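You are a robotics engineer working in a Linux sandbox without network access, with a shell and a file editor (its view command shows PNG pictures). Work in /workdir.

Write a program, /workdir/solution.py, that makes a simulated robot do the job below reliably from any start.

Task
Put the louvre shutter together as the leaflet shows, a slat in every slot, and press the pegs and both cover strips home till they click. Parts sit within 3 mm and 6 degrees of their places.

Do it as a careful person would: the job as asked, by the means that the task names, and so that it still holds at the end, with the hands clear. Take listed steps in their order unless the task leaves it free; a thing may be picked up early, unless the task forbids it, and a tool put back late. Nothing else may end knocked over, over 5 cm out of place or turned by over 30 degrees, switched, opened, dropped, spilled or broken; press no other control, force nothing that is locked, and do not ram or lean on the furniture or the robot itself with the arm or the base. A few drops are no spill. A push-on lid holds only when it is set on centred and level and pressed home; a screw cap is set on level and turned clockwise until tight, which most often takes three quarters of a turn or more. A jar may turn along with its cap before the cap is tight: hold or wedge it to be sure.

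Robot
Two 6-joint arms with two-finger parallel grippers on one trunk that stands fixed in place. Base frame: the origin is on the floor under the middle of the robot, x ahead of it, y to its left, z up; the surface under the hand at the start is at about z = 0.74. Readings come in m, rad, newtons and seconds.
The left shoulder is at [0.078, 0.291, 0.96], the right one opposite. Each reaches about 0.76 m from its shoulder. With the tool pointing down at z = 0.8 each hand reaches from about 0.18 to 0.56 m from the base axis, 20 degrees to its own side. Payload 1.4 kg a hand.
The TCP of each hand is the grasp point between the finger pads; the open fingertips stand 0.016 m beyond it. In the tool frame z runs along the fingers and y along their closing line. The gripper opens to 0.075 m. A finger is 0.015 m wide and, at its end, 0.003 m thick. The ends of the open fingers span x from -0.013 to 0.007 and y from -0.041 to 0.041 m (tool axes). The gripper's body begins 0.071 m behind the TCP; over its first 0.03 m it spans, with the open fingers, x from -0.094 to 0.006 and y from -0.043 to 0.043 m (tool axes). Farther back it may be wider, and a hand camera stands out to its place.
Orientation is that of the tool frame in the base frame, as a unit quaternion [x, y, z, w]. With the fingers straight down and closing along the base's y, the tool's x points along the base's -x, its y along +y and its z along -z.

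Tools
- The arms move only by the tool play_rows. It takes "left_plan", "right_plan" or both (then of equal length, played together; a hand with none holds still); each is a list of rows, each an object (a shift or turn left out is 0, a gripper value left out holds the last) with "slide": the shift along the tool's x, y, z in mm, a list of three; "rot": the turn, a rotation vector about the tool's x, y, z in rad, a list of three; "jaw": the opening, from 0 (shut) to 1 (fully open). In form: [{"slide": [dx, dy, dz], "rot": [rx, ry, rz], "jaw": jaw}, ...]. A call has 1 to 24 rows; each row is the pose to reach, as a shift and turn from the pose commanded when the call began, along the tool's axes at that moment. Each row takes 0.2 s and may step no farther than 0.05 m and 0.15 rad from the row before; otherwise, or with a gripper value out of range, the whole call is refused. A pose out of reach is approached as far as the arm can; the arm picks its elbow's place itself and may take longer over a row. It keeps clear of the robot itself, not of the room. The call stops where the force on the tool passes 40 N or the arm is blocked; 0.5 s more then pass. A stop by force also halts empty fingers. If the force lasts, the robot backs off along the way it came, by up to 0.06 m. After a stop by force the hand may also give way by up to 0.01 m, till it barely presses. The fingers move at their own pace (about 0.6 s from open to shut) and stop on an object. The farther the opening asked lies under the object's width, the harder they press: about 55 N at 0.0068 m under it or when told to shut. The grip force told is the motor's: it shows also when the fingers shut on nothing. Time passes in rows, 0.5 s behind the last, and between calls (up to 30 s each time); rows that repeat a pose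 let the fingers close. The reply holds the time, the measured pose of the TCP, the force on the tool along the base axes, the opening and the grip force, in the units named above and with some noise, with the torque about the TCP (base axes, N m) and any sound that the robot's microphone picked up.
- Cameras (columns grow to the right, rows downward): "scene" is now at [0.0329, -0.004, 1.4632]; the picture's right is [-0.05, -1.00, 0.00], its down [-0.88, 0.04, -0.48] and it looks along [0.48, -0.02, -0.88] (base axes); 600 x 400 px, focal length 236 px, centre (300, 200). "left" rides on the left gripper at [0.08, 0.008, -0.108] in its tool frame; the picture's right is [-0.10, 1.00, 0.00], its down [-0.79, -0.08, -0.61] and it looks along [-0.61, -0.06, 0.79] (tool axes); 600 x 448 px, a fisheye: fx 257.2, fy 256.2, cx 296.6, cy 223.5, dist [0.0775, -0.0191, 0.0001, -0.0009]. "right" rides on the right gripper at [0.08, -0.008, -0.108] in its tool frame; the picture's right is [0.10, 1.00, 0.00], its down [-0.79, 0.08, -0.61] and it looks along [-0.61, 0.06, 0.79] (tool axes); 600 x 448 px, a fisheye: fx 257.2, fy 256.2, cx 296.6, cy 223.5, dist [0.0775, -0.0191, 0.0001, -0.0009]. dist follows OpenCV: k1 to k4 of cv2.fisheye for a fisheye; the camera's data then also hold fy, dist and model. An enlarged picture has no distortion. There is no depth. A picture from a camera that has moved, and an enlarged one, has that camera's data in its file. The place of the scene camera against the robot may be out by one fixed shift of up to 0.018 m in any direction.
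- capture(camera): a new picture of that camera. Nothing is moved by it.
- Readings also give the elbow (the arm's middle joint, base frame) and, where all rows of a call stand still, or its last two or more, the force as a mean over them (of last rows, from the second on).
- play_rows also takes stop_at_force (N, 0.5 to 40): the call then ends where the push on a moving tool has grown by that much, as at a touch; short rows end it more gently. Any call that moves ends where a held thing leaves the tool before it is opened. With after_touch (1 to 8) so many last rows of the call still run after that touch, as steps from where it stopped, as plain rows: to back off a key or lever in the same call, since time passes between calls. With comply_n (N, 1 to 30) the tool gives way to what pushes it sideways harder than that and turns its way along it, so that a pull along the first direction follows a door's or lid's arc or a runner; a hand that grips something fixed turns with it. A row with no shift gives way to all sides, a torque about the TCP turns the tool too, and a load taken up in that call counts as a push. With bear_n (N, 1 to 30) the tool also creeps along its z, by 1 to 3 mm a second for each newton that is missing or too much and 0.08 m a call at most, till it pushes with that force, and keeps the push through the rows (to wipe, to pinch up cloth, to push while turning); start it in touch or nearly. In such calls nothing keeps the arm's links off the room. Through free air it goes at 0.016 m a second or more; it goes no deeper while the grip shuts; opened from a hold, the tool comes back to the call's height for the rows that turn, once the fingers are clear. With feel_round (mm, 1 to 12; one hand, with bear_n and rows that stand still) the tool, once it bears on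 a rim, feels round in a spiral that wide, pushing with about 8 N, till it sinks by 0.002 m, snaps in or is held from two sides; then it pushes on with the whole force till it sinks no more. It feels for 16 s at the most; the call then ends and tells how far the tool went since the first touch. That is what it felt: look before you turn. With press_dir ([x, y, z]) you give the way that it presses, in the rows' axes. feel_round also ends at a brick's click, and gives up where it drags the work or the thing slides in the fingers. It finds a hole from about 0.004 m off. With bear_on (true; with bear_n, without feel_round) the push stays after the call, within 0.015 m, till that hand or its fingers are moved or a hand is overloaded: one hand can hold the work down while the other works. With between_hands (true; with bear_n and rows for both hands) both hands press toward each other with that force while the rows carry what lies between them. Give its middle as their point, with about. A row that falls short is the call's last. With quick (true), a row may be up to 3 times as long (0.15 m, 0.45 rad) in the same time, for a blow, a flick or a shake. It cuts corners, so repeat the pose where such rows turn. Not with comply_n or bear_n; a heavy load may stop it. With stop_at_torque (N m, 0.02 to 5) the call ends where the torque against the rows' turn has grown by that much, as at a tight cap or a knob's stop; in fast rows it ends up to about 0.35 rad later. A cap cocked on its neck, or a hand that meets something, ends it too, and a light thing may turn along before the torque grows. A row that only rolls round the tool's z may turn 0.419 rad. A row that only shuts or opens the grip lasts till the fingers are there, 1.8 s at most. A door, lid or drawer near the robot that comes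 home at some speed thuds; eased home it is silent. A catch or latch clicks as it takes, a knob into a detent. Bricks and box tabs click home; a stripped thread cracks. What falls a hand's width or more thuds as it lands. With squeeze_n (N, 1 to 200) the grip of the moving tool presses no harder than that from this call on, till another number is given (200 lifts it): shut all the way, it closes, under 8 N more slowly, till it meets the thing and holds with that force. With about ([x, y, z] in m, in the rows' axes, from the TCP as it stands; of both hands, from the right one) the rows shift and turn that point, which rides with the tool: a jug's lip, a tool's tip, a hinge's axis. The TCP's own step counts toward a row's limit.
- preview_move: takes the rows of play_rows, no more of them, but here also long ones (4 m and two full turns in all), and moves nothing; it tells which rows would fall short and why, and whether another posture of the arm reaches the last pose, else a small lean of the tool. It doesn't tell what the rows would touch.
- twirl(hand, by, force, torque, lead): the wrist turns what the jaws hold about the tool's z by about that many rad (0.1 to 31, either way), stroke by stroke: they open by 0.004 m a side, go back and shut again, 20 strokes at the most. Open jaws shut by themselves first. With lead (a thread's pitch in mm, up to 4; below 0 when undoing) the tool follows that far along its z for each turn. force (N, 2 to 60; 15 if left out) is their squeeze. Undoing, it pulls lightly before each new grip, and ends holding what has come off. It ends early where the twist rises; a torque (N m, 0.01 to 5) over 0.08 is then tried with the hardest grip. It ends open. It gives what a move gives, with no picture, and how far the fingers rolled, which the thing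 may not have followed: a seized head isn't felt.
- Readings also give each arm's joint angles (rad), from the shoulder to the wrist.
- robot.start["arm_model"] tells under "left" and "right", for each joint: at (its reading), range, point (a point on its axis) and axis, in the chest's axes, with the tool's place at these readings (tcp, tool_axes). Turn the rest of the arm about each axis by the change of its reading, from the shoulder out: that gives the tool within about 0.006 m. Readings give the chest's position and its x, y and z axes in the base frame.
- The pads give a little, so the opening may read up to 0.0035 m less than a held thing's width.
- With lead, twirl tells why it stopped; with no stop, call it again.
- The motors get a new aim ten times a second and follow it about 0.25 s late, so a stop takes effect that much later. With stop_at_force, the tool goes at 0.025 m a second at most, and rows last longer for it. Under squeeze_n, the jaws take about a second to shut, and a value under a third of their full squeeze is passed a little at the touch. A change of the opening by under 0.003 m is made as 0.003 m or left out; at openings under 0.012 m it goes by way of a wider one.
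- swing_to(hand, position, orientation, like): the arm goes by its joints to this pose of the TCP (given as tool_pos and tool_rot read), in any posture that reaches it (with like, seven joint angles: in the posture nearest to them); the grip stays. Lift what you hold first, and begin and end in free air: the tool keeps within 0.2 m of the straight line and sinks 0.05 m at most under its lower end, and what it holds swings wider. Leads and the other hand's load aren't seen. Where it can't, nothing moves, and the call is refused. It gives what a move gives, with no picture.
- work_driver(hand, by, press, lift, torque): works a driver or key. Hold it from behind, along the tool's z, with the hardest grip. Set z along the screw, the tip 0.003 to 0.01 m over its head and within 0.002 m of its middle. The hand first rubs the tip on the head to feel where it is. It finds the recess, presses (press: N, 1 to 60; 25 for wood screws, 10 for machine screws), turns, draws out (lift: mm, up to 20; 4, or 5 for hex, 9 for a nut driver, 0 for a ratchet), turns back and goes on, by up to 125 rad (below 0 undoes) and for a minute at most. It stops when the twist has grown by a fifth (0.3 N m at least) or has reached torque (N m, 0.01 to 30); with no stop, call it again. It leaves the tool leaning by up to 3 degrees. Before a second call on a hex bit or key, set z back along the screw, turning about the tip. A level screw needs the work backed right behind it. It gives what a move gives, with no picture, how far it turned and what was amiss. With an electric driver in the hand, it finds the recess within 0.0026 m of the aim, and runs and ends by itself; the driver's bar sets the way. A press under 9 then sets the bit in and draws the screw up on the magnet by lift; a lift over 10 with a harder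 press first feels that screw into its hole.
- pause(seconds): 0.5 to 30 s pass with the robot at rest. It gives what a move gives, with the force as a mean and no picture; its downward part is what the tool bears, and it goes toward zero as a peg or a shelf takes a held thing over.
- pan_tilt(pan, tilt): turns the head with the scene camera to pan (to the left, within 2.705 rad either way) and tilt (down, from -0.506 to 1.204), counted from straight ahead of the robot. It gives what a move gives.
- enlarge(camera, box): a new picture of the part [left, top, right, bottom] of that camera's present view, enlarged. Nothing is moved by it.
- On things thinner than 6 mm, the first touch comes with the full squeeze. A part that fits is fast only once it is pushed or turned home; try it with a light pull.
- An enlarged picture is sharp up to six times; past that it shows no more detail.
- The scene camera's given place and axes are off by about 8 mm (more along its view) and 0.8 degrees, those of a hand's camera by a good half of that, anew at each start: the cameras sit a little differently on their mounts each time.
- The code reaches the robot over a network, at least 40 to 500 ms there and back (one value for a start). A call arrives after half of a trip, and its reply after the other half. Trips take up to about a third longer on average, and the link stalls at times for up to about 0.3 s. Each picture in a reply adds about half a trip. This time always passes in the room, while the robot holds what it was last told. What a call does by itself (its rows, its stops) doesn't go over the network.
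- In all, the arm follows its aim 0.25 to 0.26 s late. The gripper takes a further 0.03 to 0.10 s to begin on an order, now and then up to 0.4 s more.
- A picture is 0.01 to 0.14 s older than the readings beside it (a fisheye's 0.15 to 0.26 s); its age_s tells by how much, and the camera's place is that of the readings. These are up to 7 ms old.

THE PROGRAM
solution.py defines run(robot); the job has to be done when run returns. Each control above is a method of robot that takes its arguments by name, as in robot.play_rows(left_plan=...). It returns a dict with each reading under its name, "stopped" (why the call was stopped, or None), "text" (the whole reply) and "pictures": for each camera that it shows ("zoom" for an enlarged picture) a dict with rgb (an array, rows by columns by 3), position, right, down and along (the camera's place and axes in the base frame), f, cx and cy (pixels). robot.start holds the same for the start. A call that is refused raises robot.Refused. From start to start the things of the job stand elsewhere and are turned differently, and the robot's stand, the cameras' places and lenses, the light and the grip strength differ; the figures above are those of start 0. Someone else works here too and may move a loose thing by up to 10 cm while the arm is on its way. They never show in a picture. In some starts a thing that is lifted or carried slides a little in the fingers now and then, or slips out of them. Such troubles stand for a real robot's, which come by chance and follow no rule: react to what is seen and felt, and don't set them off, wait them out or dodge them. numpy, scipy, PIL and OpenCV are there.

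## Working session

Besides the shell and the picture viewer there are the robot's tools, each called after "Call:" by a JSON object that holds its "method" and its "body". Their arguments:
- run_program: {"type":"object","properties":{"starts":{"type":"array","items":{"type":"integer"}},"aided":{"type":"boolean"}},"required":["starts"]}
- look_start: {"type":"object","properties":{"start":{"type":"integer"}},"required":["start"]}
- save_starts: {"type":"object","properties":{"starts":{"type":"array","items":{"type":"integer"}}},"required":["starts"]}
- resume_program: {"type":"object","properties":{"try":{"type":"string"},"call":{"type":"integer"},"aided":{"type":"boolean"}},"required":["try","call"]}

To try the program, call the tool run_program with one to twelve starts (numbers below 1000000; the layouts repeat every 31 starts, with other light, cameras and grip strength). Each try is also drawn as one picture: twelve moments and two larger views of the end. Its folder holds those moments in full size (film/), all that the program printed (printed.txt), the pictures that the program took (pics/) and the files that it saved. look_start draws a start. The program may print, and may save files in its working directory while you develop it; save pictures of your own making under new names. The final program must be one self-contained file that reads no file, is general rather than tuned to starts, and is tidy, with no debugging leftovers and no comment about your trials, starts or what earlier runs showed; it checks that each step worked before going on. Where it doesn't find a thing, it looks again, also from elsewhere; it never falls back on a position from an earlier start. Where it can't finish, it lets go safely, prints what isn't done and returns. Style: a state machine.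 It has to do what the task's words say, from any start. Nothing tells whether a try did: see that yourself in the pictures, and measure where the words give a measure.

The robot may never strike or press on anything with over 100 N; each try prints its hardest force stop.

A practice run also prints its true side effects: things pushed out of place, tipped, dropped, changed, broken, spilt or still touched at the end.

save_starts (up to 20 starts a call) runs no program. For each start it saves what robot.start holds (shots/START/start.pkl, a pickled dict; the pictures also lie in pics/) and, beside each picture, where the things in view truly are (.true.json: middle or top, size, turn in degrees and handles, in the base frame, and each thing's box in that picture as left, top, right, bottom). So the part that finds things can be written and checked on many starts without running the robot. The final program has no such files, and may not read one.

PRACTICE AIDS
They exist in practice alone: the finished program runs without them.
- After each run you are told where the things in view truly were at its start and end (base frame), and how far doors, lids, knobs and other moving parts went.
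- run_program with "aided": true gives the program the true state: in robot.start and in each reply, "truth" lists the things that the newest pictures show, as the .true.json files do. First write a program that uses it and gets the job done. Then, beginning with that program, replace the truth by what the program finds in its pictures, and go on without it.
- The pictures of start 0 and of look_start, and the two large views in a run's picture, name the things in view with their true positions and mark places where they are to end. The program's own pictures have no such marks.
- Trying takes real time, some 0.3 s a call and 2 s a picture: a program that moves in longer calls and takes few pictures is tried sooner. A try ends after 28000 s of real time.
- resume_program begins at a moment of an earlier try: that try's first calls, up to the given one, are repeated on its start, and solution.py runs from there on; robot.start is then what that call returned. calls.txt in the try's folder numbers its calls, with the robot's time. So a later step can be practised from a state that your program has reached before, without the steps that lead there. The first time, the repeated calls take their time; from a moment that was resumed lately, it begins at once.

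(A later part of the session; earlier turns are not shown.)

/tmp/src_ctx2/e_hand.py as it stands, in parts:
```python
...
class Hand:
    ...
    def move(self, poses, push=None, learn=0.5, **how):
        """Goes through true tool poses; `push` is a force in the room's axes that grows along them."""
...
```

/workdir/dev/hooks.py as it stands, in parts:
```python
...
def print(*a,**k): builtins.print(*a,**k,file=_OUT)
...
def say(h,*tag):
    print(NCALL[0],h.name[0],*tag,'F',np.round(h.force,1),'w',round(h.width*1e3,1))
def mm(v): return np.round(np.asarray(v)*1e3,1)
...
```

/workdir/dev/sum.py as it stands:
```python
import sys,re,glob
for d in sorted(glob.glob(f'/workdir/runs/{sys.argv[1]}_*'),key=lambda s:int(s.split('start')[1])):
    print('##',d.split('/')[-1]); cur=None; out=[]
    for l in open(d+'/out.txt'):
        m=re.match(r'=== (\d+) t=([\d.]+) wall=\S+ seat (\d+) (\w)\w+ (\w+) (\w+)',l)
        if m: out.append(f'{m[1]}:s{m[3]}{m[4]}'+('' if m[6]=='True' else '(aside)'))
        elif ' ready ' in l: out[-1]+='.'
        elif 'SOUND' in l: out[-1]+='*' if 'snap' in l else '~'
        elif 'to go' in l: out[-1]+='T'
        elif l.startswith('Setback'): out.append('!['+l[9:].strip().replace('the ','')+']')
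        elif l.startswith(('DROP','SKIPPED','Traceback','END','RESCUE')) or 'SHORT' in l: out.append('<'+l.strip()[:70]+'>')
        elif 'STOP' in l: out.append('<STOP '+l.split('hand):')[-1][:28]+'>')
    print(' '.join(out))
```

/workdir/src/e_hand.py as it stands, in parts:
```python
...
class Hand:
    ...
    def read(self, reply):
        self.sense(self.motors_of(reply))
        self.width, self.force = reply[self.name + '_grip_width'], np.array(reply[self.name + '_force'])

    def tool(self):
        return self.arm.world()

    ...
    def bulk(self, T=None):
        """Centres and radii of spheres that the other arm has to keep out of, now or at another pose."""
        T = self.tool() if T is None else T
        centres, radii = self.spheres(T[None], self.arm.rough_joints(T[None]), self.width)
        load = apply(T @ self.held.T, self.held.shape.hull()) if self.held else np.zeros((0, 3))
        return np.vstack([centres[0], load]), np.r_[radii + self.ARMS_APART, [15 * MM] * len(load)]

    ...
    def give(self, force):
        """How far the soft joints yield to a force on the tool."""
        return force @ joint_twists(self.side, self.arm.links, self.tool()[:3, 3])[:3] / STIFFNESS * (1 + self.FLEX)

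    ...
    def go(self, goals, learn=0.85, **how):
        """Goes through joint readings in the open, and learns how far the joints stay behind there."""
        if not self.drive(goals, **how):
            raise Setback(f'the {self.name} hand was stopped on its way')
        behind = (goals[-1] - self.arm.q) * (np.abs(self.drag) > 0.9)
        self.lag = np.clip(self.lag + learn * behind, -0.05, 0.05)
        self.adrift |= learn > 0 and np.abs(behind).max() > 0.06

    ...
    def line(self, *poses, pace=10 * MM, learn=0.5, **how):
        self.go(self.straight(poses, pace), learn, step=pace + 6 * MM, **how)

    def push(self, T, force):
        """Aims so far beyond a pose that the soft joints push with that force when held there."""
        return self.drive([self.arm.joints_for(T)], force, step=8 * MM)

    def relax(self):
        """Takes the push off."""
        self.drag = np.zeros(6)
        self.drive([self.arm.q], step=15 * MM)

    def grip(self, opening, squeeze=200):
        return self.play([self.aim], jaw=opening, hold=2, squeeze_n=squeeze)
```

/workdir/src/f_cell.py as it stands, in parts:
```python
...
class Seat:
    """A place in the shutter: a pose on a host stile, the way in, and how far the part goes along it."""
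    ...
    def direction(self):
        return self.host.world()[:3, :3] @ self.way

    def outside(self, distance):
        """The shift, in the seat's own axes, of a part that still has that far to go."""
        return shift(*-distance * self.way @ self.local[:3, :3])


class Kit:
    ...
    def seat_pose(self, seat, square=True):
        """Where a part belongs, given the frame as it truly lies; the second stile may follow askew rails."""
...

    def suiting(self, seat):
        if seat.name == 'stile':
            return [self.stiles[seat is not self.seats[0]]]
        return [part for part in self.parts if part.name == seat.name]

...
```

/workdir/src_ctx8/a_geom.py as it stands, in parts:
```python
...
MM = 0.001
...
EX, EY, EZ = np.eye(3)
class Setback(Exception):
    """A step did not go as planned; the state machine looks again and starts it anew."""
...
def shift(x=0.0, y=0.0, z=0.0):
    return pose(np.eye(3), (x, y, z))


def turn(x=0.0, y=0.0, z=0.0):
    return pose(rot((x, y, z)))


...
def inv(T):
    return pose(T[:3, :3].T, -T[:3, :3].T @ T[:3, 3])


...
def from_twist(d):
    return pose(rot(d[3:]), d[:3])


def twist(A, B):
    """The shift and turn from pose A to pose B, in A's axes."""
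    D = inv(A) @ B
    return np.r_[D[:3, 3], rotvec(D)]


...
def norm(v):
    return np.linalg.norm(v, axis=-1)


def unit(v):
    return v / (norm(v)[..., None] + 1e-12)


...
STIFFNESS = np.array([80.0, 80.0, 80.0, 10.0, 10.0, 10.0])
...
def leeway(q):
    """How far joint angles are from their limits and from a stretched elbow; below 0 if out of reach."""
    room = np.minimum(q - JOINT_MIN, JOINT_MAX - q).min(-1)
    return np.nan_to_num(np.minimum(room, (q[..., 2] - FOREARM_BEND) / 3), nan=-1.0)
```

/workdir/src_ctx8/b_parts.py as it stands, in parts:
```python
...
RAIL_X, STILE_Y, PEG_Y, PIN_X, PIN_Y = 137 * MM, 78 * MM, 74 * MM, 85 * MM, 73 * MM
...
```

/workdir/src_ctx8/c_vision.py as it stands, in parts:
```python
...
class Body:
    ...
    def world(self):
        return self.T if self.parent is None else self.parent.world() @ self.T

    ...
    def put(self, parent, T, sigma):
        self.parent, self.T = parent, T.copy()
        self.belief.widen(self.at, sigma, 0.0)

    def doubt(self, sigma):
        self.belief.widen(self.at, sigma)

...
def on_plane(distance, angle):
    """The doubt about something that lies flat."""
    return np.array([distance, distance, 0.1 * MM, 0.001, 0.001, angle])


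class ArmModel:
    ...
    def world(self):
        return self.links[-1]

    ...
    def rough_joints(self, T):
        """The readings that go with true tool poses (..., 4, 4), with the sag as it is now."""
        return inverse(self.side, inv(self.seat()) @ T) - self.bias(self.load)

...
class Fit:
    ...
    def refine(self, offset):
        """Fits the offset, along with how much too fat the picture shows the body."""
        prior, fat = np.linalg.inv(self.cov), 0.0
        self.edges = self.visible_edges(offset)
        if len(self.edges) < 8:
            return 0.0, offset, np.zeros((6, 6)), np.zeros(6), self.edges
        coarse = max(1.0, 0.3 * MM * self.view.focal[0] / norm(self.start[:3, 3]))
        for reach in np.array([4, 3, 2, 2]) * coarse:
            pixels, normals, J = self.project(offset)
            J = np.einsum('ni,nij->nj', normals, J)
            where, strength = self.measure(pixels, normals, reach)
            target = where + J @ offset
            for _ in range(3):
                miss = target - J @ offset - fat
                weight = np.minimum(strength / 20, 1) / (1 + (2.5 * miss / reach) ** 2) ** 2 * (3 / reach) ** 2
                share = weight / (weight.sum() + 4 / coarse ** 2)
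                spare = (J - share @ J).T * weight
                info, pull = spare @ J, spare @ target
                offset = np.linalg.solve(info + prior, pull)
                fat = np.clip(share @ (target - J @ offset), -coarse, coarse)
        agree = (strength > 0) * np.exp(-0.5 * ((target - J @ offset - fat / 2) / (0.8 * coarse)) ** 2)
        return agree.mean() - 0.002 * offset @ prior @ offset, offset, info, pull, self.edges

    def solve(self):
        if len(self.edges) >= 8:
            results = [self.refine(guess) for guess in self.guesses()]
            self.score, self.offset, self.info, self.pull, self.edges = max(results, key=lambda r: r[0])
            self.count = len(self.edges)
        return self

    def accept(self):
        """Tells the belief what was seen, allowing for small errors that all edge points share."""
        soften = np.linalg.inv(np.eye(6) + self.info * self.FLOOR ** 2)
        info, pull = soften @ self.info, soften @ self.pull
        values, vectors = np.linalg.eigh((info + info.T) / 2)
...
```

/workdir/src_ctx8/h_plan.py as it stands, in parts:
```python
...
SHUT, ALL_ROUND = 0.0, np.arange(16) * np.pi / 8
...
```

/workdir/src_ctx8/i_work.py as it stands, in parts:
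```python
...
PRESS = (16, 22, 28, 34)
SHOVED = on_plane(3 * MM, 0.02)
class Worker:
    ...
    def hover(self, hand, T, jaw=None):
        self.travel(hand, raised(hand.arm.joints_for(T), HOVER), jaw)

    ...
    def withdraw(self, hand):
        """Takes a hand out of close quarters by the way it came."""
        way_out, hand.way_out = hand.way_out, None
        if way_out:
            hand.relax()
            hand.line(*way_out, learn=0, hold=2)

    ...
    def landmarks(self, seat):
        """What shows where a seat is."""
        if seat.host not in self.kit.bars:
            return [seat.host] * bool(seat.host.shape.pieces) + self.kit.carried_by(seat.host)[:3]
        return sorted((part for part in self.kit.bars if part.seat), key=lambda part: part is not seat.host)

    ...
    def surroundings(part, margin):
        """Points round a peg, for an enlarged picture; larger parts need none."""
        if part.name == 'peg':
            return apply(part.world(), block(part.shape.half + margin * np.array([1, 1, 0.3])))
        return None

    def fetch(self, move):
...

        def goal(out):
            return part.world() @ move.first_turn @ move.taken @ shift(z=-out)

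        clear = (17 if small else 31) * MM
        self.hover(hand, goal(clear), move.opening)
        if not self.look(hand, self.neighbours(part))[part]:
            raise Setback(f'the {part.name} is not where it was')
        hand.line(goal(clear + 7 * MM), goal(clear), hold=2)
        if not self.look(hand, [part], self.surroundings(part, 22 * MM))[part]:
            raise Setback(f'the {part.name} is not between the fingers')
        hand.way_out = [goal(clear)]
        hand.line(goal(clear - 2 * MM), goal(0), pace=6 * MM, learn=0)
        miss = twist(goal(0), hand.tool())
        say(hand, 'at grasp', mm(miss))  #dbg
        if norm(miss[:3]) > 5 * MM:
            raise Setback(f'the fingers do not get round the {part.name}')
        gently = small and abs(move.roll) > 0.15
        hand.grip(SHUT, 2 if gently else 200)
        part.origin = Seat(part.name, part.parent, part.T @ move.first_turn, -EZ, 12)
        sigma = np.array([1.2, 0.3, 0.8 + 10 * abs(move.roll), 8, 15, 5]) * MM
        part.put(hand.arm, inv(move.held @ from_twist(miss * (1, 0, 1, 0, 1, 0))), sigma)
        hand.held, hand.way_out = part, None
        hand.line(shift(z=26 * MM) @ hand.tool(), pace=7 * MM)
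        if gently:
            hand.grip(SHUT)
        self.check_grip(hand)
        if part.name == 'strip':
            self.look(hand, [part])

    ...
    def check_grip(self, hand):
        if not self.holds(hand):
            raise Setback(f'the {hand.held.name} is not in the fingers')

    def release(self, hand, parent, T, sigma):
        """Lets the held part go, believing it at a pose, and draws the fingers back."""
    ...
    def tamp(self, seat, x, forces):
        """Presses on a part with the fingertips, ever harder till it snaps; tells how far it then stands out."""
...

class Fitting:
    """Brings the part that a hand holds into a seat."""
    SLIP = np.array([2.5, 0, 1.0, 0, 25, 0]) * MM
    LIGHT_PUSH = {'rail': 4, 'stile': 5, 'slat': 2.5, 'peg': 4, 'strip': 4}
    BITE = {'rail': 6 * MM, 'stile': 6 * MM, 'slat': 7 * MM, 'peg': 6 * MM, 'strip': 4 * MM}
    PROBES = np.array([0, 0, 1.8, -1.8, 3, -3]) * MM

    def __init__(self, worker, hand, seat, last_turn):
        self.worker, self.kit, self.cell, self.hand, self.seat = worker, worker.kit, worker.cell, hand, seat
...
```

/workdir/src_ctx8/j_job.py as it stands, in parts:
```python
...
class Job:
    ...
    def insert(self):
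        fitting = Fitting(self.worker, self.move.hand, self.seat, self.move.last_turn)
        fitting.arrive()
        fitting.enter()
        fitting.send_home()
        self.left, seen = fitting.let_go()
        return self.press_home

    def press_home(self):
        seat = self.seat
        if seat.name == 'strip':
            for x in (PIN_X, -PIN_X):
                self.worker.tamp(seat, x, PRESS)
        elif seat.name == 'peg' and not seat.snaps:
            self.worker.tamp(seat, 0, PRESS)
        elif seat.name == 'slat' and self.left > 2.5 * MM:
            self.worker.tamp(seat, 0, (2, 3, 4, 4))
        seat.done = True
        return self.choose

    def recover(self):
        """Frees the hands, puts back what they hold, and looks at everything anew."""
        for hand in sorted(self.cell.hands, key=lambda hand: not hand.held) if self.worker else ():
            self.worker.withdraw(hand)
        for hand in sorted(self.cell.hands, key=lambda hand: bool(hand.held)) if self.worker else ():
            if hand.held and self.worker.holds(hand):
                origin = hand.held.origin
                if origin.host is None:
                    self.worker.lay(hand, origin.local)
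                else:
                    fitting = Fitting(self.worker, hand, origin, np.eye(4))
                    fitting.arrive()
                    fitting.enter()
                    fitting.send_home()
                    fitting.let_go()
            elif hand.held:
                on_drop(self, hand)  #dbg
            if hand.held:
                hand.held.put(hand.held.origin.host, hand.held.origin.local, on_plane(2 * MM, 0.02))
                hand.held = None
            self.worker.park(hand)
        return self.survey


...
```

```bash
cd /workdir && python3 - <<'E'
def sub(f,a,b):
    s=open(f).read(); assert s.count(a)==1,(f,a,s.count(a)); open(f,'w').write(s.replace(a,b))
f='src/i_work.py'
sub(f,'''        hand.line(goal(clear + 7 * MM), goal(clear), hold=2)
        if not self.look(hand, [part], self.surroundings(part, 22 * MM))[part]:
            raise Setback(f'the {part.name} is not between the fingers')
        hand.way_out = [goal(clear)]
        hand.line(goal(clear - 2 * MM), goal(0), pace=6 * MM, learn=0)
        miss = twist(goal(0), hand.tool())
        say(hand, 'at grasp', mm(miss))  #dbg
        if norm(miss[:3]) > 5 * MM:
            raise Setback(f'the fingers do not get round the {part.name}')
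        gently = small and abs(move.roll) > 0.15
        hand.grip(SHUT, 2 if gently else 200)
        part.origin = Seat(part.name, part.parent, part.T @ move.first_turn, -EZ, 12)
        sigma = np.array([1.2, 0.3, 0.8 + 10 * abs(move.roll), 8, 15, 5]) * MM
        part.put(hand.arm, inv(move.held @ from_twist(miss * (1, 0, 1, 0, 1, 0))), sigma)
        hand.held, hand.way_out = part, None
        hand.line(shift(z=26 * MM) @ hand.tool(), pace=7 * MM)
''','''        for _ in range(3):
            hand.line(goal(clear + 7 * MM), goal(clear), hold=2)
            if not self.look(hand, [part], self.surroundings(part, 22 * MM))[part]:
                raise Setback(f'the {part.name} is not between the fingers')
            hand.way_out = [goal(clear)]
            hand.line(goal(clear - 2 * MM), goal(0), pace=6 * MM, learn=0)
            miss = twist(goal(0), hand.tool())
            say(hand, 'at grasp', mm(miss))  #dbg
            if norm(miss[:3]) < 5 * MM:
                break
            part.doubt(on_plane(2 * MM, 0.01))
        else:
            raise Setback(f'the fingers do not get round the {part.name}')
        gently = small and abs(move.roll) > 0.15
        hand.grip(SHUT, 2 if gently else 200)
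        part.origin = Seat(part.name, part.parent, part.T @ move.first_turn, -EZ, 12)
        sigma = np.array([1.2, 0.3, 0.8 + 10 * abs(move.roll), 8, 15, 5]) * MM
        part.put(hand.arm, inv(move.held @ from_twist(miss * (1, 0, 1, 0, 1, 0))), sigma)
        hand.held, hand.way_out = part, None
        if not part.seat:
            hand.line(shift(z=26 * MM) @ hand.tool(), pace=7 * MM)
''')
s=open(f).read()
s=s[:s.index('class Fitting:')]+'''Knack = collections.namedtuple('Knack', 'bite light firm short rock')
KNACKS = {'rail': Knack(6 * MM, 4, 6, 0.0, (0, 0.025, 0.012)),
          'stile': Knack(6 * MM, 5, 7, 0.0, (0.025, 0, 0.004)),
          'peg': Knack(6 * MM, 4, 5, 4 * MM, (0, 0, 0.15)),
          'slat': Knack(12 * MM, 0, 3.5, 0.0, (0, 0, 0)),
          'strip': Knack(4 * MM, 4, 5, 3 * MM, (0.02, 0, 0.008))}


class Fitting:
    """Brings the part that a hand holds into a seat.

    Its knack tells how deep it is once it has surely entered, the pushes (N) for entering and for
    going on, how far short of home the fingers may leave it, and how to rock it when it sticks.
    """
    SLIP = np.array([2.5, 0, 1.0, 0, 25, 0]) * MM
    RAIL_PLAY = np.array([0.4, 0.5, 0, 0, 0, 7]) * MM
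    PROBES = np.array([0, 0, 1.8, -1.8, 3, -3]) * MM

    def __init__(self, worker, hand, seat, last_turn):
        self.worker, self.kit, self.cell, self.hand, self.seat = worker, worker.kit, worker.cell, hand, seat
        self.part, self.knack, seat.turn, self.eyes = hand.held, KNACKS[seat.name], last_turn, [hand]
        self.base = seat.host.parent or seat.host
        self.level, self.in_shutter = self.part in self.kit.bars, self.base in self.kit.bars
        self.bias, self.entered = np.zeros(3), seat.part is self.part
        self.bearing = (1 + self.part.weight) * self.level

    def run(self):
        """Tells how far the part still had to go when it was let go."""
        if self.entered:
            self.brace()
            self.send_home()
            return self.let_go()
        self.arrive()
        self.brace()
        for probe in self.PROBES:
            self.line_up(probe)
            if self.enter() and self.send_home():
                return self.let_go()
            self.back_off()
        raise Setback(f'the {self.part.name} does not enter its seat')

    def goal(self, out, rock=0):
        """The tool's pose with the part that far out; a slight lean is let be, as mending it stirs up friction."""
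        part, seat = self.part, self.seat
        T = shift(*self.bias) @ self.kit.seat_pose(seat, self.entered) @ seat.outside(out) @ seat.turn
        most = np.array([0.012, 0.01, min(0.25 * MM / part.shape.half[0], 0.012)]) * (0.4 if self.entered else 1)
        lean, foot = np.clip(twist(T, part.world())[3:], -most, most), shift(z=-part.shape.half[2])
        return T @ foot @ turn(*lean + rock * np.array(self.knack.rock)) @ inv(foot) @ inv(part.T)

    def to_go(self):
        return self.kit.to_go(self.seat, self.part)

    def shoved(self, share=1.0):
        """Allows for what a push may have moved."""
        self.base.doubt(share * SHOVED)
        for rail in self.kit.rails if self.level else ():
            if rail.parent is self.base:
                rail.doubt(share * self.RAIL_PLAY)

    def look(self):
        for eye in self.eyes:
            self.worker.look(eye, [self.part] + self.worker.landmarks(self.seat),
                             self.worker.surroundings(self.part, 35 * MM))

    def arrive(self):
        """Looks from over the seat; a slat is held aside for that, so that its end shows before the bench."""
        hand, seat, worker = self.hand, self.seat, self.worker
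        T = shift(z=25 * MM * self.level) @ self.goal(seat.depth + 8 * MM)
        if self.part.name == 'slat' and self.in_shutter:
            toward_camera = self.part.T[:3, 0] * np.sign(self.part.T[0, 0])
            aside = [T @ shift(*x * MM * toward_camera) for x in (45, -22)]
            T = next((U for U in aside if leeway(hand.arm.rough_joints(U)) > 0.1), T)
        worker.hover(hand, T)
        worker.check_grip(hand)
        self.part.doubt(self.SLIP)
        if worker.look(hand, [self.part] + worker.landmarks(seat)).get(seat.host) is False:
            raise Setback(f'the {seat.host.name} is not where it was')

    def brace(self):
        hand, other = self.hand, self.cell.other(self.hand)
        if self.level:
            bulks = [hand.bulk(T) for T in (None, self.goal(self.seat.depth), self.goal(0))]
            self.eyes += [other] * self.worker.brace(other, self.seat, bulks)
            if not self.entered:
                hand.line(shift(z=8 * MM) @ self.goal(self.seat.depth + 11 * MM))

    def line_up(self, probe):
        """Brings the part before the mouth; a slat comes in low, where the stile's top leads it to its slot."""
        hand, way, ready = self.hand, self.seat.direction(), self.seat.depth + 4 * MM
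        low = unit(np.cross(np.cross(EZ, way), way)) * (self.part.name == 'slat')
        self.bias = probe * unit(np.cross(hand.tool()[:3, 1], way)) * (not self.level) + 2.5 * MM * low
        for _ in range(3):
            hand.line(self.goal(ready + 7 * MM), self.goal(ready), pace=7 * MM, learn=0.5 * (not self.level), hold=2)
            self.look()
            say(hand, 'ready', mm(twist(self.goal(ready), hand.tool())))  #dbg
            miss = (hand.tool() - self.goal(ready))[:3, 3] * (1, 1, not self.level)
            if norm(np.cross(miss, way)) < 1.3 * MM:
                break
        hand.way_out = [self.goal(ready), shift(z=25 * MM) @ self.goal(ready)]

    def slide(self, until, most, stuck=False):
        """Slides the part on; where it sticks, rocks it and pushes harder, up to a limit.

        Bars slide on the bench, which brings them to the height of their mates.
        """
        hand, way = self.hand, self.seat.direction()
        stiffness, force, stride = 1 / (hand.give(way) ** 2 @ STIFFNESS), 0.3 * self.bearing, 15 * MM
        for _ in range(14):
            before = self.to_go()
            if before < until + MM:
                return True
            aim, rocked = max(before - stride, until - MM), stuck or not any(self.knack.rock)
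            rocks = (1, -1, 1, -1, 0) if stuck and any(self.knack.rock) else (0,)
            hand.line(self.goal(before - MM), *(self.goal(aim, rock) for rock in rocks),
                      force=force * way - self.bearing * EZ, pace=4 * MM, learn=0)
            after = self.to_go()
            say(hand, 'slide', round(force, 1), len(rocks), mm(after), mm(twist(self.goal(after), hand.tool())))  #dbg
            stuck = before - after < max(0.4 * (before - aim), 0.7 * MM)
            if stuck and rocked and force >= most:
                break
            force = np.clip(force + max(0.6 * stiffness * (after - aim), 1.2 * stuck), 0, most)
            stride = MM if stuck else np.clip(2 * (before - after), 3 * MM, 15 * MM if force < most or not most else 4 * MM)
        return self.to_go() < until + MM

    def enter(self):
        inside = self.seat.depth - self.knack.bite if self.in_shutter else 6 * MM
        if not self.slide(max(inside - 2 * MM, 3 * MM), self.knack.light) or self.level:
            self.shoved()
            self.look()
        self.entered = self.to_go() < inside
        return self.entered

    def back_off(self):
        self.worker.check_grip(self.hand)
        self.entered = False
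        self.hand.line(self.goal(self.seat.depth + 8 * MM), pace=6 * MM, learn=0)
        self.shoved(0.5)
        if self.part.name == 'slat':
            self.arrive()
        else:
            self.part.doubt(self.SLIP / 2)

    def send_home(self):
        """Pushes the part as far as the fingers can take it; beside a rail they cannot follow a slat."""
        hand, seat, way, snaps = self.hand, self.seat, self.seat.direction(), self.cell.snaps
        short = 21 * MM if seat is self.kit.slat_seats[-1] else self.knack.short * self.in_shutter
        self.bias = self.bias / 3
        self.slide(short, self.knack.firm)
        if self.level:
            self.square_up()
        for force in PRESS[:3] if seat.name == 'peg' and self.in_shutter else ():
            if self.cell.snaps == snaps:
                hand.push(self.goal(max(self.to_go() - 3 * MM, 0)), force * way)
                say(hand, 'pressed', force, mm(self.to_go()), mm(twist(self.goal(0), hand.tool())))  #dbg
        seat.snaps = self.cell.snaps - snaps
        return seat.name != 'slat' or self.to_go() < short + 10 * MM

    def square_up(self):
        """The first stile gives way a little under the push, so the joint is looked at and mended."""
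        for _ in range(4):
            self.hand.line(self.goal(self.to_go()), force=-self.bearing * EZ, pace=4 * MM, learn=0, hold=2)
            self.shoved()
            self.look()
            say(self.hand, 'square', mm(self.to_go()), mm(self.kit.skew(self.seat, self.part)))  #dbg
            if self.to_go() < MM and self.kit.skew(self.seat, self.part) < 0.005:
                return
            self.slide(-0.5 * MM, self.knack.firm, stuck=True)

    def let_go(self):
        hand, seat, part, worker = self.hand, self.seat, self.part, self.worker
        left = max(self.to_go(), 0)
        if len(self.eyes) > 1:
            hand.relax()
            worker.withdraw(self.eyes[1])
        if self.in_shutter:
            seat.part, part.seat = part, seat
        sigma = np.abs(seat.outside(3 * MM + left / 2)[:3, 3]) + 0.6 * MM
        worker.release(hand, seat.host, self.kit.seat_pose(seat) @ seat.outside(left) @ seat.turn,
                       np.r_[sigma, 0.005, 0.005, 0.012])
        self.shoved(0.6)
        for eye in self.eyes:
            worker.look(eye, worker.landmarks(seat) + [part] * (not self.level))
        print('   seated', part.name, mm(left), mm(twist(seat.host.world() @ seat.local @ seat.turn, part.world())))  #dbg
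        return left
'''
open(f,'w').write(s)
sub('src/f_cell.py','''    def suiting(self, seat):''','''    def skew(self, seat, part):
        """How far a bar in a seat is turned on the bench from where it belongs."""
        return abs(twist(self.seat_pose(seat) @ seat.turn, part.world())[5])

    def suiting(self, seat):''')
f='src/j_job.py'
sub(f,'''        fitting = Fitting(self.worker, self.move.hand, self.seat, self.move.last_turn)
        fitting.arrive()
        fitting.enter()
        fitting.send_home()
        self.left, seen = fitting.let_go()
''','''        self.left = Fitting(self.worker, self.move.hand, self.seat, self.move.last_turn).run()
''')
sub(f,'''                    fitting = Fitting(self.worker, hand, origin, np.eye(4))
                    fitting.arrive()
                    fitting.enter()
                    fitting.send_home()
                    fitting.let_go()
''','''                    Fitting(self.worker, hand, origin, np.eye(4)).run()
''')
sub(f,'''            for x in (PIN_X, -PIN_X):
                self.worker.tamp(seat, x, PRESS)
        elif seat.name == 'peg' and not seat.snaps:
            self.worker.tamp(seat, 0, PRESS)
''','''            for x in (PIN_X, -PIN_X, 0):
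                self.worker.tamp(seat, x, PRESS)
        elif seat.name == 'peg':
            for _ in range(3):
                if not seat.snaps:
                    self.worker.tamp(seat, 0, PRESS)
''')
E
./mk.sh 'BUDGET=3000'
```

```text
(no output)
```

Call:
{"method": "run_program", "body": {"starts": [5,7,9,10], "aided": true}}

```text
start 5: the program ran to its end; ended at 941 s after 560 calls; force stops 0; side effects: lv slat is still touched; picture: runs/033_start5/film.png
truly, at the start (base frame, m): slotted stile middle [0.531, -0.033, 0.756], turned -22.0 degrees; slotted stile middle [0.65, -0.345, 0.756], turned -8.0 degrees; tenoned rail middle [0.511, -0.191, 0.756], turned -82.0 degrees; tenoned rail middle [0.57, -0.258, 0.756], turned -91.0 degrees; louvre slat middle [0.382, 0.23, 0.768], turned 7.0 degrees; louvre slat middle [0.414, 0.234, 0.768], turned 7.0 degrees; louvre slat middle [0.447, 0.239, 0.768], turned 7.0 degrees; louvre slat middle [0.48, 0.243, 0.768], turned 7.0 degrees; louvre slat middle [0.513, 0.247, 0.768], turned 7.0 degrees; louvre slat middle [0.545, 0.252, 0.768], turned 7.0 degrees; louvre slat middle [0.578, 0.256, 0.768], turned 7.0 degrees; louvre slat middle [0.611, 0.26, 0.768], turned 7.0 degrees; louvre slat middle [0.643, 0.264, 0.768], turned 7.0 degrees; walnut peg middle [0.383, -0.208, 0.765], turned 86.0 degrees; walnut peg middle [0.38, -0.24, 0.765], turned 86.0 degrees; walnut peg middle [0.378, -0.272, 0.765], turned 86.0 degrees
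truly, at the end (base frame, m): slotted stile middle [0.358, -0.026, 0.756], turned 92.0 degrees; slotted stile middle [0.515, -0.023, 0.756], turned 92.0 degrees; tenoned rail middle [0.432, 0.112, 0.756], turned -89.0 degrees; tenoned rail middle [0.441, -0.161, 0.756], turned -89.0 degrees; louvre slat middle [0.44, -0.125, 0.757], turned 91.0 degrees; louvre slat middle [0.439, -0.1, 0.757], turned 91.0 degrees; louvre slat middle [0.439, -0.075, 0.757], turned 91.0 degrees; louvre slat middle [0.437, -0.05, 0.757], turned 91.0 degrees; louvre slat middle [0.436, -0.025, 0.757], turned 91.0 degrees; louvre slat middle [0.436, 0.0, 0.757], turned -89.0 degrees; louvre slat middle [0.435, 0.025, 0.757], turned -89.0 degrees; louvre slat middle [0.439, 0.075, 0.804], turned -90.0 degrees; louvre slat middle [0.644, 0.264, 0.768], turned 7.0 degrees; walnut peg middle [0.516, -0.16, 0.764], turned 72.0 degrees; walnut peg middle [0.367, -0.163, 0.764], turned -87.0 degrees; walnut peg middle [0.358, 0.111, 0.764], turned -49.0 degrees

start 7: the program ran to its end; ended at 1277 s after 757 calls; force stops 0; side effects: none; picture: runs/033_start7/film.png
truly, at the start (base frame, m): slotted stile middle [0.315, -0.089, 0.756], turned 91.0 degrees; slotted stile middle [0.566, -0.471, 0.756], turned 4.0 degrees; tenoned rail middle [0.459, -0.273, 0.756], turned -177.0 degrees; tenoned rail middle [0.577, -0.13, 0.756], turned 18.0 degrees; louvre slat middle [0.34, 0.153, 0.768], turned 4.0 degrees; louvre slat middle [0.373, 0.156, 0.768], turned 4.0 degrees; louvre slat middle [0.406, 0.158, 0.768], turned 4.0 degrees; louvre slat middle [0.439, 0.16, 0.768], turned 4.0 degrees; louvre slat middle [0.472, 0.163, 0.768], turned 4.0 degrees;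 louvre slat middle [0.505, 0.165, 0.768], turned 4.0 degrees; louvre slat middle [0.538, 0.168, 0.768], turned 4.0 degrees; louvre slat middle [0.571, 0.17, 0.768], turned 4.0 degrees; louvre slat middle [0.603, 0.173, 0.768], turned 4.0 degrees; walnut peg middle [0.349, -0.317, 0.765], turned 79.0 degrees; walnut peg middle [0.343, -0.348, 0.765], turned 79.0 degrees; walnut peg middle [0.337, -0.38, 0.765], turned 79.0 degrees
truly, at the end (base frame, m): slotted stile middle [0.312, -0.1, 0.756], turned 90.0 degrees; slotted stile middle [0.469, -0.104, 0.756], turned 90.0 degrees; tenoned rail middle [0.389, -0.239, 0.756], turned -92.0 degrees; tenoned rail middle [0.391, 0.035, 0.756], turned 88.0 degrees; louvre slat middle [0.389, -0.202, 0.757], turned 88.0 degrees; louvre slat middle [0.389, -0.177, 0.757], turned 88.0 degrees; louvre slat middle [0.389, -0.152, 0.757], turned 88.0 degrees; louvre slat middle [0.39, -0.127, 0.757], turned 88.0 degrees; louvre slat middle [0.39, -0.102, 0.757], turned 88.0 degrees; louvre slat middle [0.39, -0.077, 0.757], turned 88.0 degrees; louvre slat middle [0.39, -0.052, 0.757], turned -92.0 degrees; louvre slat middle [0.391, -0.027, 0.757], turned -92.0 degrees; louvre slat middle [0.391, 0.007, 0.768], turned -92.0 degrees; walnut peg middle [0.317, 0.037, 0.764], turned 150.0 degrees; walnut peg middle [0.315, -0.237, 0.764], turned -71.0 degrees; walnut peg middle [0.464, -0.241, 0.764], turned -71.0 degrees

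start 9: the program ran to its end; ended at 1483 s after 753 calls; force stops 0; side effects: lv slat is still touched; picture: runs/033_start9/film.png
truly, at the start (base frame, m): slotted stile middle [0.628, -0.046, 0.756], turned 95.0 degrees; slotted stile middle [0.637, -0.311, 0.756], turned -162.0 degrees; tenoned rail middle [0.566, -0.442, 0.756], turned 86.0 degrees; tenoned rail middle [0.474, -0.017, 0.756], turned 83.0 degrees; louvre slat middle [0.388, 0.216, 0.768], turned 3.0 degrees; louvre slat middle [0.421, 0.218, 0.768], turned 3.0 degrees; louvre slat middle [0.454, 0.22, 0.768], turned 3.0 degrees; louvre slat middle [0.487, 0.222, 0.768], turned 3.0 degrees; louvre slat middle [0.52, 0.224, 0.768], turned 3.0 degrees; louvre slat middle [0.553, 0.226, 0.768], turned 3.0 degrees; louvre slat middle [0.586, 0.228, 0.768], turned 3.0 degrees; louvre slat middle [0.619, 0.23, 0.768], turned 3.0 degrees; louvre slat middle [0.652, 0.232, 0.768], turned 3.0 degrees; walnut peg middle [0.409, -0.294, 0.765], turned 103.0 degrees; walnut peg middle [0.416, -0.325, 0.765], turned 103.0 degrees; walnut peg middle [0.424, -0.356, 0.765], turned 103.0 degrees
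truly, at the end (base frame, m): slotted stile middle [0.356, -0.098, 0.756], turned 94.0 degrees; slotted stile middle [0.513, -0.09, 0.756], turned 94.0 degrees; tenoned rail middle [0.444, -0.23, 0.756], turned 93.0 degrees; tenoned rail middle [0.425, 0.043, 0.756], turned 93.0 degrees; louvre slat middle [0.442, -0.194, 0.757], turned 93.0 degrees; louvre slat middle [0.44, -0.169, 0.757], turned 93.0 degrees; louvre slat middle [0.438, -0.144, 0.757], turned 93.0 degrees; louvre slat middle [0.436, -0.119, 0.757], turned -87.0 degrees; louvre slat middle [0.434, -0.094, 0.757], turned -87.0 degrees; louvre slat middle [0.433, -0.069, 0.757], turned -87.0 degrees; louvre slat middle [0.431, -0.044, 0.757], turned -87.0 degrees; louvre slat middle [0.429, 0.002, 0.808], turned -86.0 degrees; louvre slat middle [0.641, 0.261, 0.768], turned 4.0 degrees; walnut peg middle [0.351, 0.039, 0.764], turned 173.0 degrees; walnut peg middle [0.369, -0.234, 0.764], turned 133.0 degrees; walnut peg middle [0.518, -0.227, 0.764], turned 133.0 degrees

start 10: the program ran to its end; ended at 282 s after 135 calls; force stops 0; side effects: none; picture: runs/033_start10/film.png
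truly, at the start (base frame, m): slotted stile middle [0.519, 0.062, 0.756], turned 18.0 degrees; slotted stile middle [0.523, -0.372, 0.756], turned 12.0 degrees; tenoned rail middle [0.443, -0.088, 0.756], turned -81.0 degrees; tenoned rail middle [0.644, -0.118, 0.756], turned -151.0 degrees; louvre slat middle [0.442, 0.279, 0.768], turned -2.0 degrees; louvre slat middle [0.475, 0.278, 0.768], turned -2.0 degrees; louvre slat middle [0.508, 0.278, 0.768], turned -2.0 degrees; louvre slat middle [0.541, 0.277, 0.768], turned -2.0 degrees; louvre slat middle [0.574, 0.276, 0.768], turned -2.0 degrees; louvre slat middle [0.607, 0.275, 0.768], turned -2.0 degrees; louvre slat middle [0.64, 0.274, 0.768], turned -2.0 degrees; louvre slat middle [0.673, 0.273, 0.768], turned -2.0 degrees; louvre slat middle [0.706, 0.272, 0.768], turned -2.0 degrees; walnut peg middle [0.445, -0.188, 0.765], turned 78.0 degrees; walnut peg middle [0.438, -0.22, 0.765], turned 78.0 degrees; walnut peg middle [0.432, -0.251, 0.765], turned 78.0 degrees
truly, at the end (base frame, m): slotted stile middle [0.363, 0.023, 0.756], turned 90.0 degrees; slotted stile middle [0.523, -0.372, 0.756], turned 12.0 degrees; tenoned rail middle [0.442, 0.159, 0.756], turned 90.0 degrees; tenoned rail middle [0.649, -0.115, 0.756], turned -155.0 degrees; louvre slat middle [0.442, 0.279, 0.768], turned -2.0 degrees; louvre slat middle [0.475, 0.278, 0.768], turned -2.0 degrees; louvre slat middle [0.508, 0.278, 0.768], turned -2.0 degrees; louvre slat middle [0.541, 0.277, 0.768], turned -2.0 degrees; louvre slat middle [0.574, 0.276, 0.768], turned -2.0 degrees; louvre slat middle [0.607, 0.275, 0.768], turned -2.0 degrees; louvre slat middle [0.64, 0.274, 0.768], turned -2.0 degrees; louvre slat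 middle [0.673, 0.273, 0.768], turned -2.0 degrees; louvre slat middle [0.706, 0.272, 0.768], turned -2.0 degrees; walnut peg middle [0.445, -0.188, 0.765], turned 78.0 degrees; walnut peg middle [0.438, -0.22, 0.765], turned 78.0 degrees; walnut peg middle [0.432, -0.251, 0.765], turned 78.0 degrees
```

```bash
cd /workdir && python3 dev/sum.py 033; tail -5 runs/033_start10/out.txt; tail -30 runs/033_start5/out.txt | cut -c1-170
```

```text
## 033_start5
18:s0r 34:s1l... 92:s2r. 127:s3r. 164:s4r..* 192:s5l...* 221:s6r....* 256:s7r...* 281:s8l...... 325:s9l. 344:s10l. 365:s11l... 388:s12l..... 422:s13l... 445:s14l..... 482:s15l................. ![slat does not enter its seat] ![a pose is out of reach] ![a pose is out of reach] ![a pose is out of reach] ![a pose is out of reach] ![a pose is out of reach] ![a pose is out of reach] <END [1, 1, 1, 1, 1, 1, 1, 1, 1, 1, 1, 1, 1, 1, 1, 0, 0, 0, 0]>
## 033_start7
18:s0r 33:s1l. 68:s2r. 104:s3r.. 146:s4r......* 196:s5r.* 219:s6r.* 240:s7r...* 272:s8l.. 297:s9l... 320:s10l. 340:s11l... 363:s12l.... 398:s13l.T 431:s14l. 451:s15l.. 481:s16l...T 520:s17l......TTT 603:s18l............... ![strip does not enter its seat]. 705:s18l. <STOP  the arm was blocked (hand o>T <STOP  the arm was blocked (hand o>T*T <END [1, 1, 1, 1, 1, 1, 1, 1, 1, 1, 1, 1, 1, 1, 1, 1, 1, 1, 1]>
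## 033_start9
18:s0r(aside) 37:s0r 52:s1r... 79:s2r. 114:s3r(aside) 130:s3r. 166:s4r...* 207:s5r...* 236:s6r..........* 291:s7r....* 334:s8l...........T 413:s9l... 444:s10l. 465:s11l.... 500:s12l.... 536:s13l........... ![slat does not enter its seat]... 628:s13l... 653:s14l. 673:s15l............... ![slat does not enter its seat] ![a pose is out of reach] ![a pose is out of reach] ![a pose is out of reach] ![a pose is out of reach] ![a pose is out of reach] ![a pose is out of reach] <END [1, 1, 1, 1, 1, 1, 1, 1, 1, 1, 1, 1, 1, 1, 1, 0, 0, 0, 0]>
## 033_start10
18:s0r(aside) 33:s0r 48:s1l <STOP  the held thing left the too> ![left hand was stopped on its way] <DROP rail [ 364.2 -226.2  868.6]> 63:s1l.. ![no hand can bring a rail to its place] ![no hand can bring a rail to its place] 111:s2r ![rail is not between fingers] ![no hand can bring a rail to its place] ![no hand can bring a rail to its place] ![no hand can bring a rail to its place] ![no hand can bring a rail to its place] <END [1, 1, 0, 0, 0, 0, 0, 0, 0, 0, 0, 0, 0, 0, 0, 0, 0, 0, 0]>
Setback: no hand can bring a rail to its place
Setback: no hand can bring a rail to its place
Setback: no hand can bring a rail to its place
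END [1, 1, 0, 0, 0, 0, 0, 0, 0, 0, 0, 0, 0, 0, 0, 0, 0, 0, 0]
wall calls/pics [243. 145.] cpu 108
532 l slide 0.0 1 37.5 [-5.1 -8.5  0.9 16.8 -2.2  6.2] F [-0.7  1.6  4.2] w 5.0
533 l look slat:0.77/97/0.4 stile:0.96/183/0.2 stile:0.87/178/0.6 rail:0.97/77/0.1 rail:0.97/100/0.1
536 l look slat:0.61/62/2.1 stile:0.92/285/0.4 stile:0.91/130/0.5 rail:0.98/76/0.0 rail:0.96/97/0.1
538 l look slat:0.69/83/0.3 stile:0.92/181/2.2 stile:0.91/167/0.2 rail:0.97/77/0.0 rail:0.96/100/0.1
538 l ready [-1.5 -1.8 -1.8  0.   0.  -0.4] F [1.2 0.5 1.2] w 5.0
540 l look slat:0.68/84/0.1 stile:0.96/181/0.4 stile:0.88/161/0.2 rail:0.97/77/0.0 rail:0.97/99/0.1
540 l ready [ 0.3 -1.9 -1.5  0.1 -0.  -5.6] F [-0.9  0.2  1.3] w 5.0
542 l look slat:0.68/83/0.0 stile:0.93/180/0.5 stile:0.90/158/0.1 rail:0.98/77/0.0 rail:0.96/99/0.1
542 l ready [ 1.4 -1.9 -1.5  0.6 -0.  -4. ] F [0.7 0.1 2.4] w 5.0
543 l slide 0.0 1 40.7 [  0.7  -2.5   0.6  12.6   0.5 -33.2] F [-0.1  3.4  4.4] w 5.0
544 l look slat:0.73/84/0.3 stile:0.96/191/1.9 stile:0.92/154/0.3 rail:0.98/77/0.0 rail:0.97/99/0.1
547 l look slat:0.64/65/1.3 stile:0.93/283/1.0 stile:0.90/123/0.4 rail:0.98/75/0.0 rail:0.96/97/0.0
549 l look slat:0.74/93/0.3 stile:0.94/188/2.0 stile:0.90/188/0.2 rail:0.98/77/0.0 rail:0.96/100/0.1
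549 l ready [-0.4 -1.8 -3.5  0.   0.   0. ] F [-0.8 -0.6  0.5] w 5.0
551 l look slat:0.69/94/0.3 stile:0.96/180/0.1 stile:0.90/190/0.2 rail:0.97/77/0.1 rail:0.96/100/0.0
551 l ready [-2.2 -2.  -2.5  0.   0.   6.2] F [-1.8  1.5  1.7] w 5.0
553 l look slat:0.71/94/0.3 stile:0.95/176/0.1 stile:0.88/188/0.2 rail:0.98/77/0.1 rail:0.95/100/0.1
553 l ready [-1.8 -2.4 -1.7  7.9 -0.5 11.5] F [0.7 0.5 1. ] w 5.0
554 l slide 0.0 1 39.7 [ -5.2  -6.6   1.5  26.6 -11.    8.5] F [-1.9  2.3  4.5] w 5.0
555 l look slat:0.75/96/0.5 stile:0.96/167/1.2 stile:0.88/185/1.0 rail:0.98/77/0.0 rail:0.96/99/0.2
558 l look slat:0.64/59/1.0 stile:0.92/287/2.1 stile:0.75/146/0.6 rail:0.97/76/0.1 rail:0.74/98/1.0
Setback: the slat does not enter its seat
Setback: a pose is out of reach
Setback: a pose is out of reach
Setback: a pose is out of reach
Setback: a pose is out of reach
Setback: a pose is out of reach
Setback: a pose is out of reach
END [1, 1, 1, 1, 1, 1, 1, 1, 1, 1, 1, 1, 1, 1, 1, 0, 0, 0, 0]
wall calls/pics [1289.  336.] cpu 133
```

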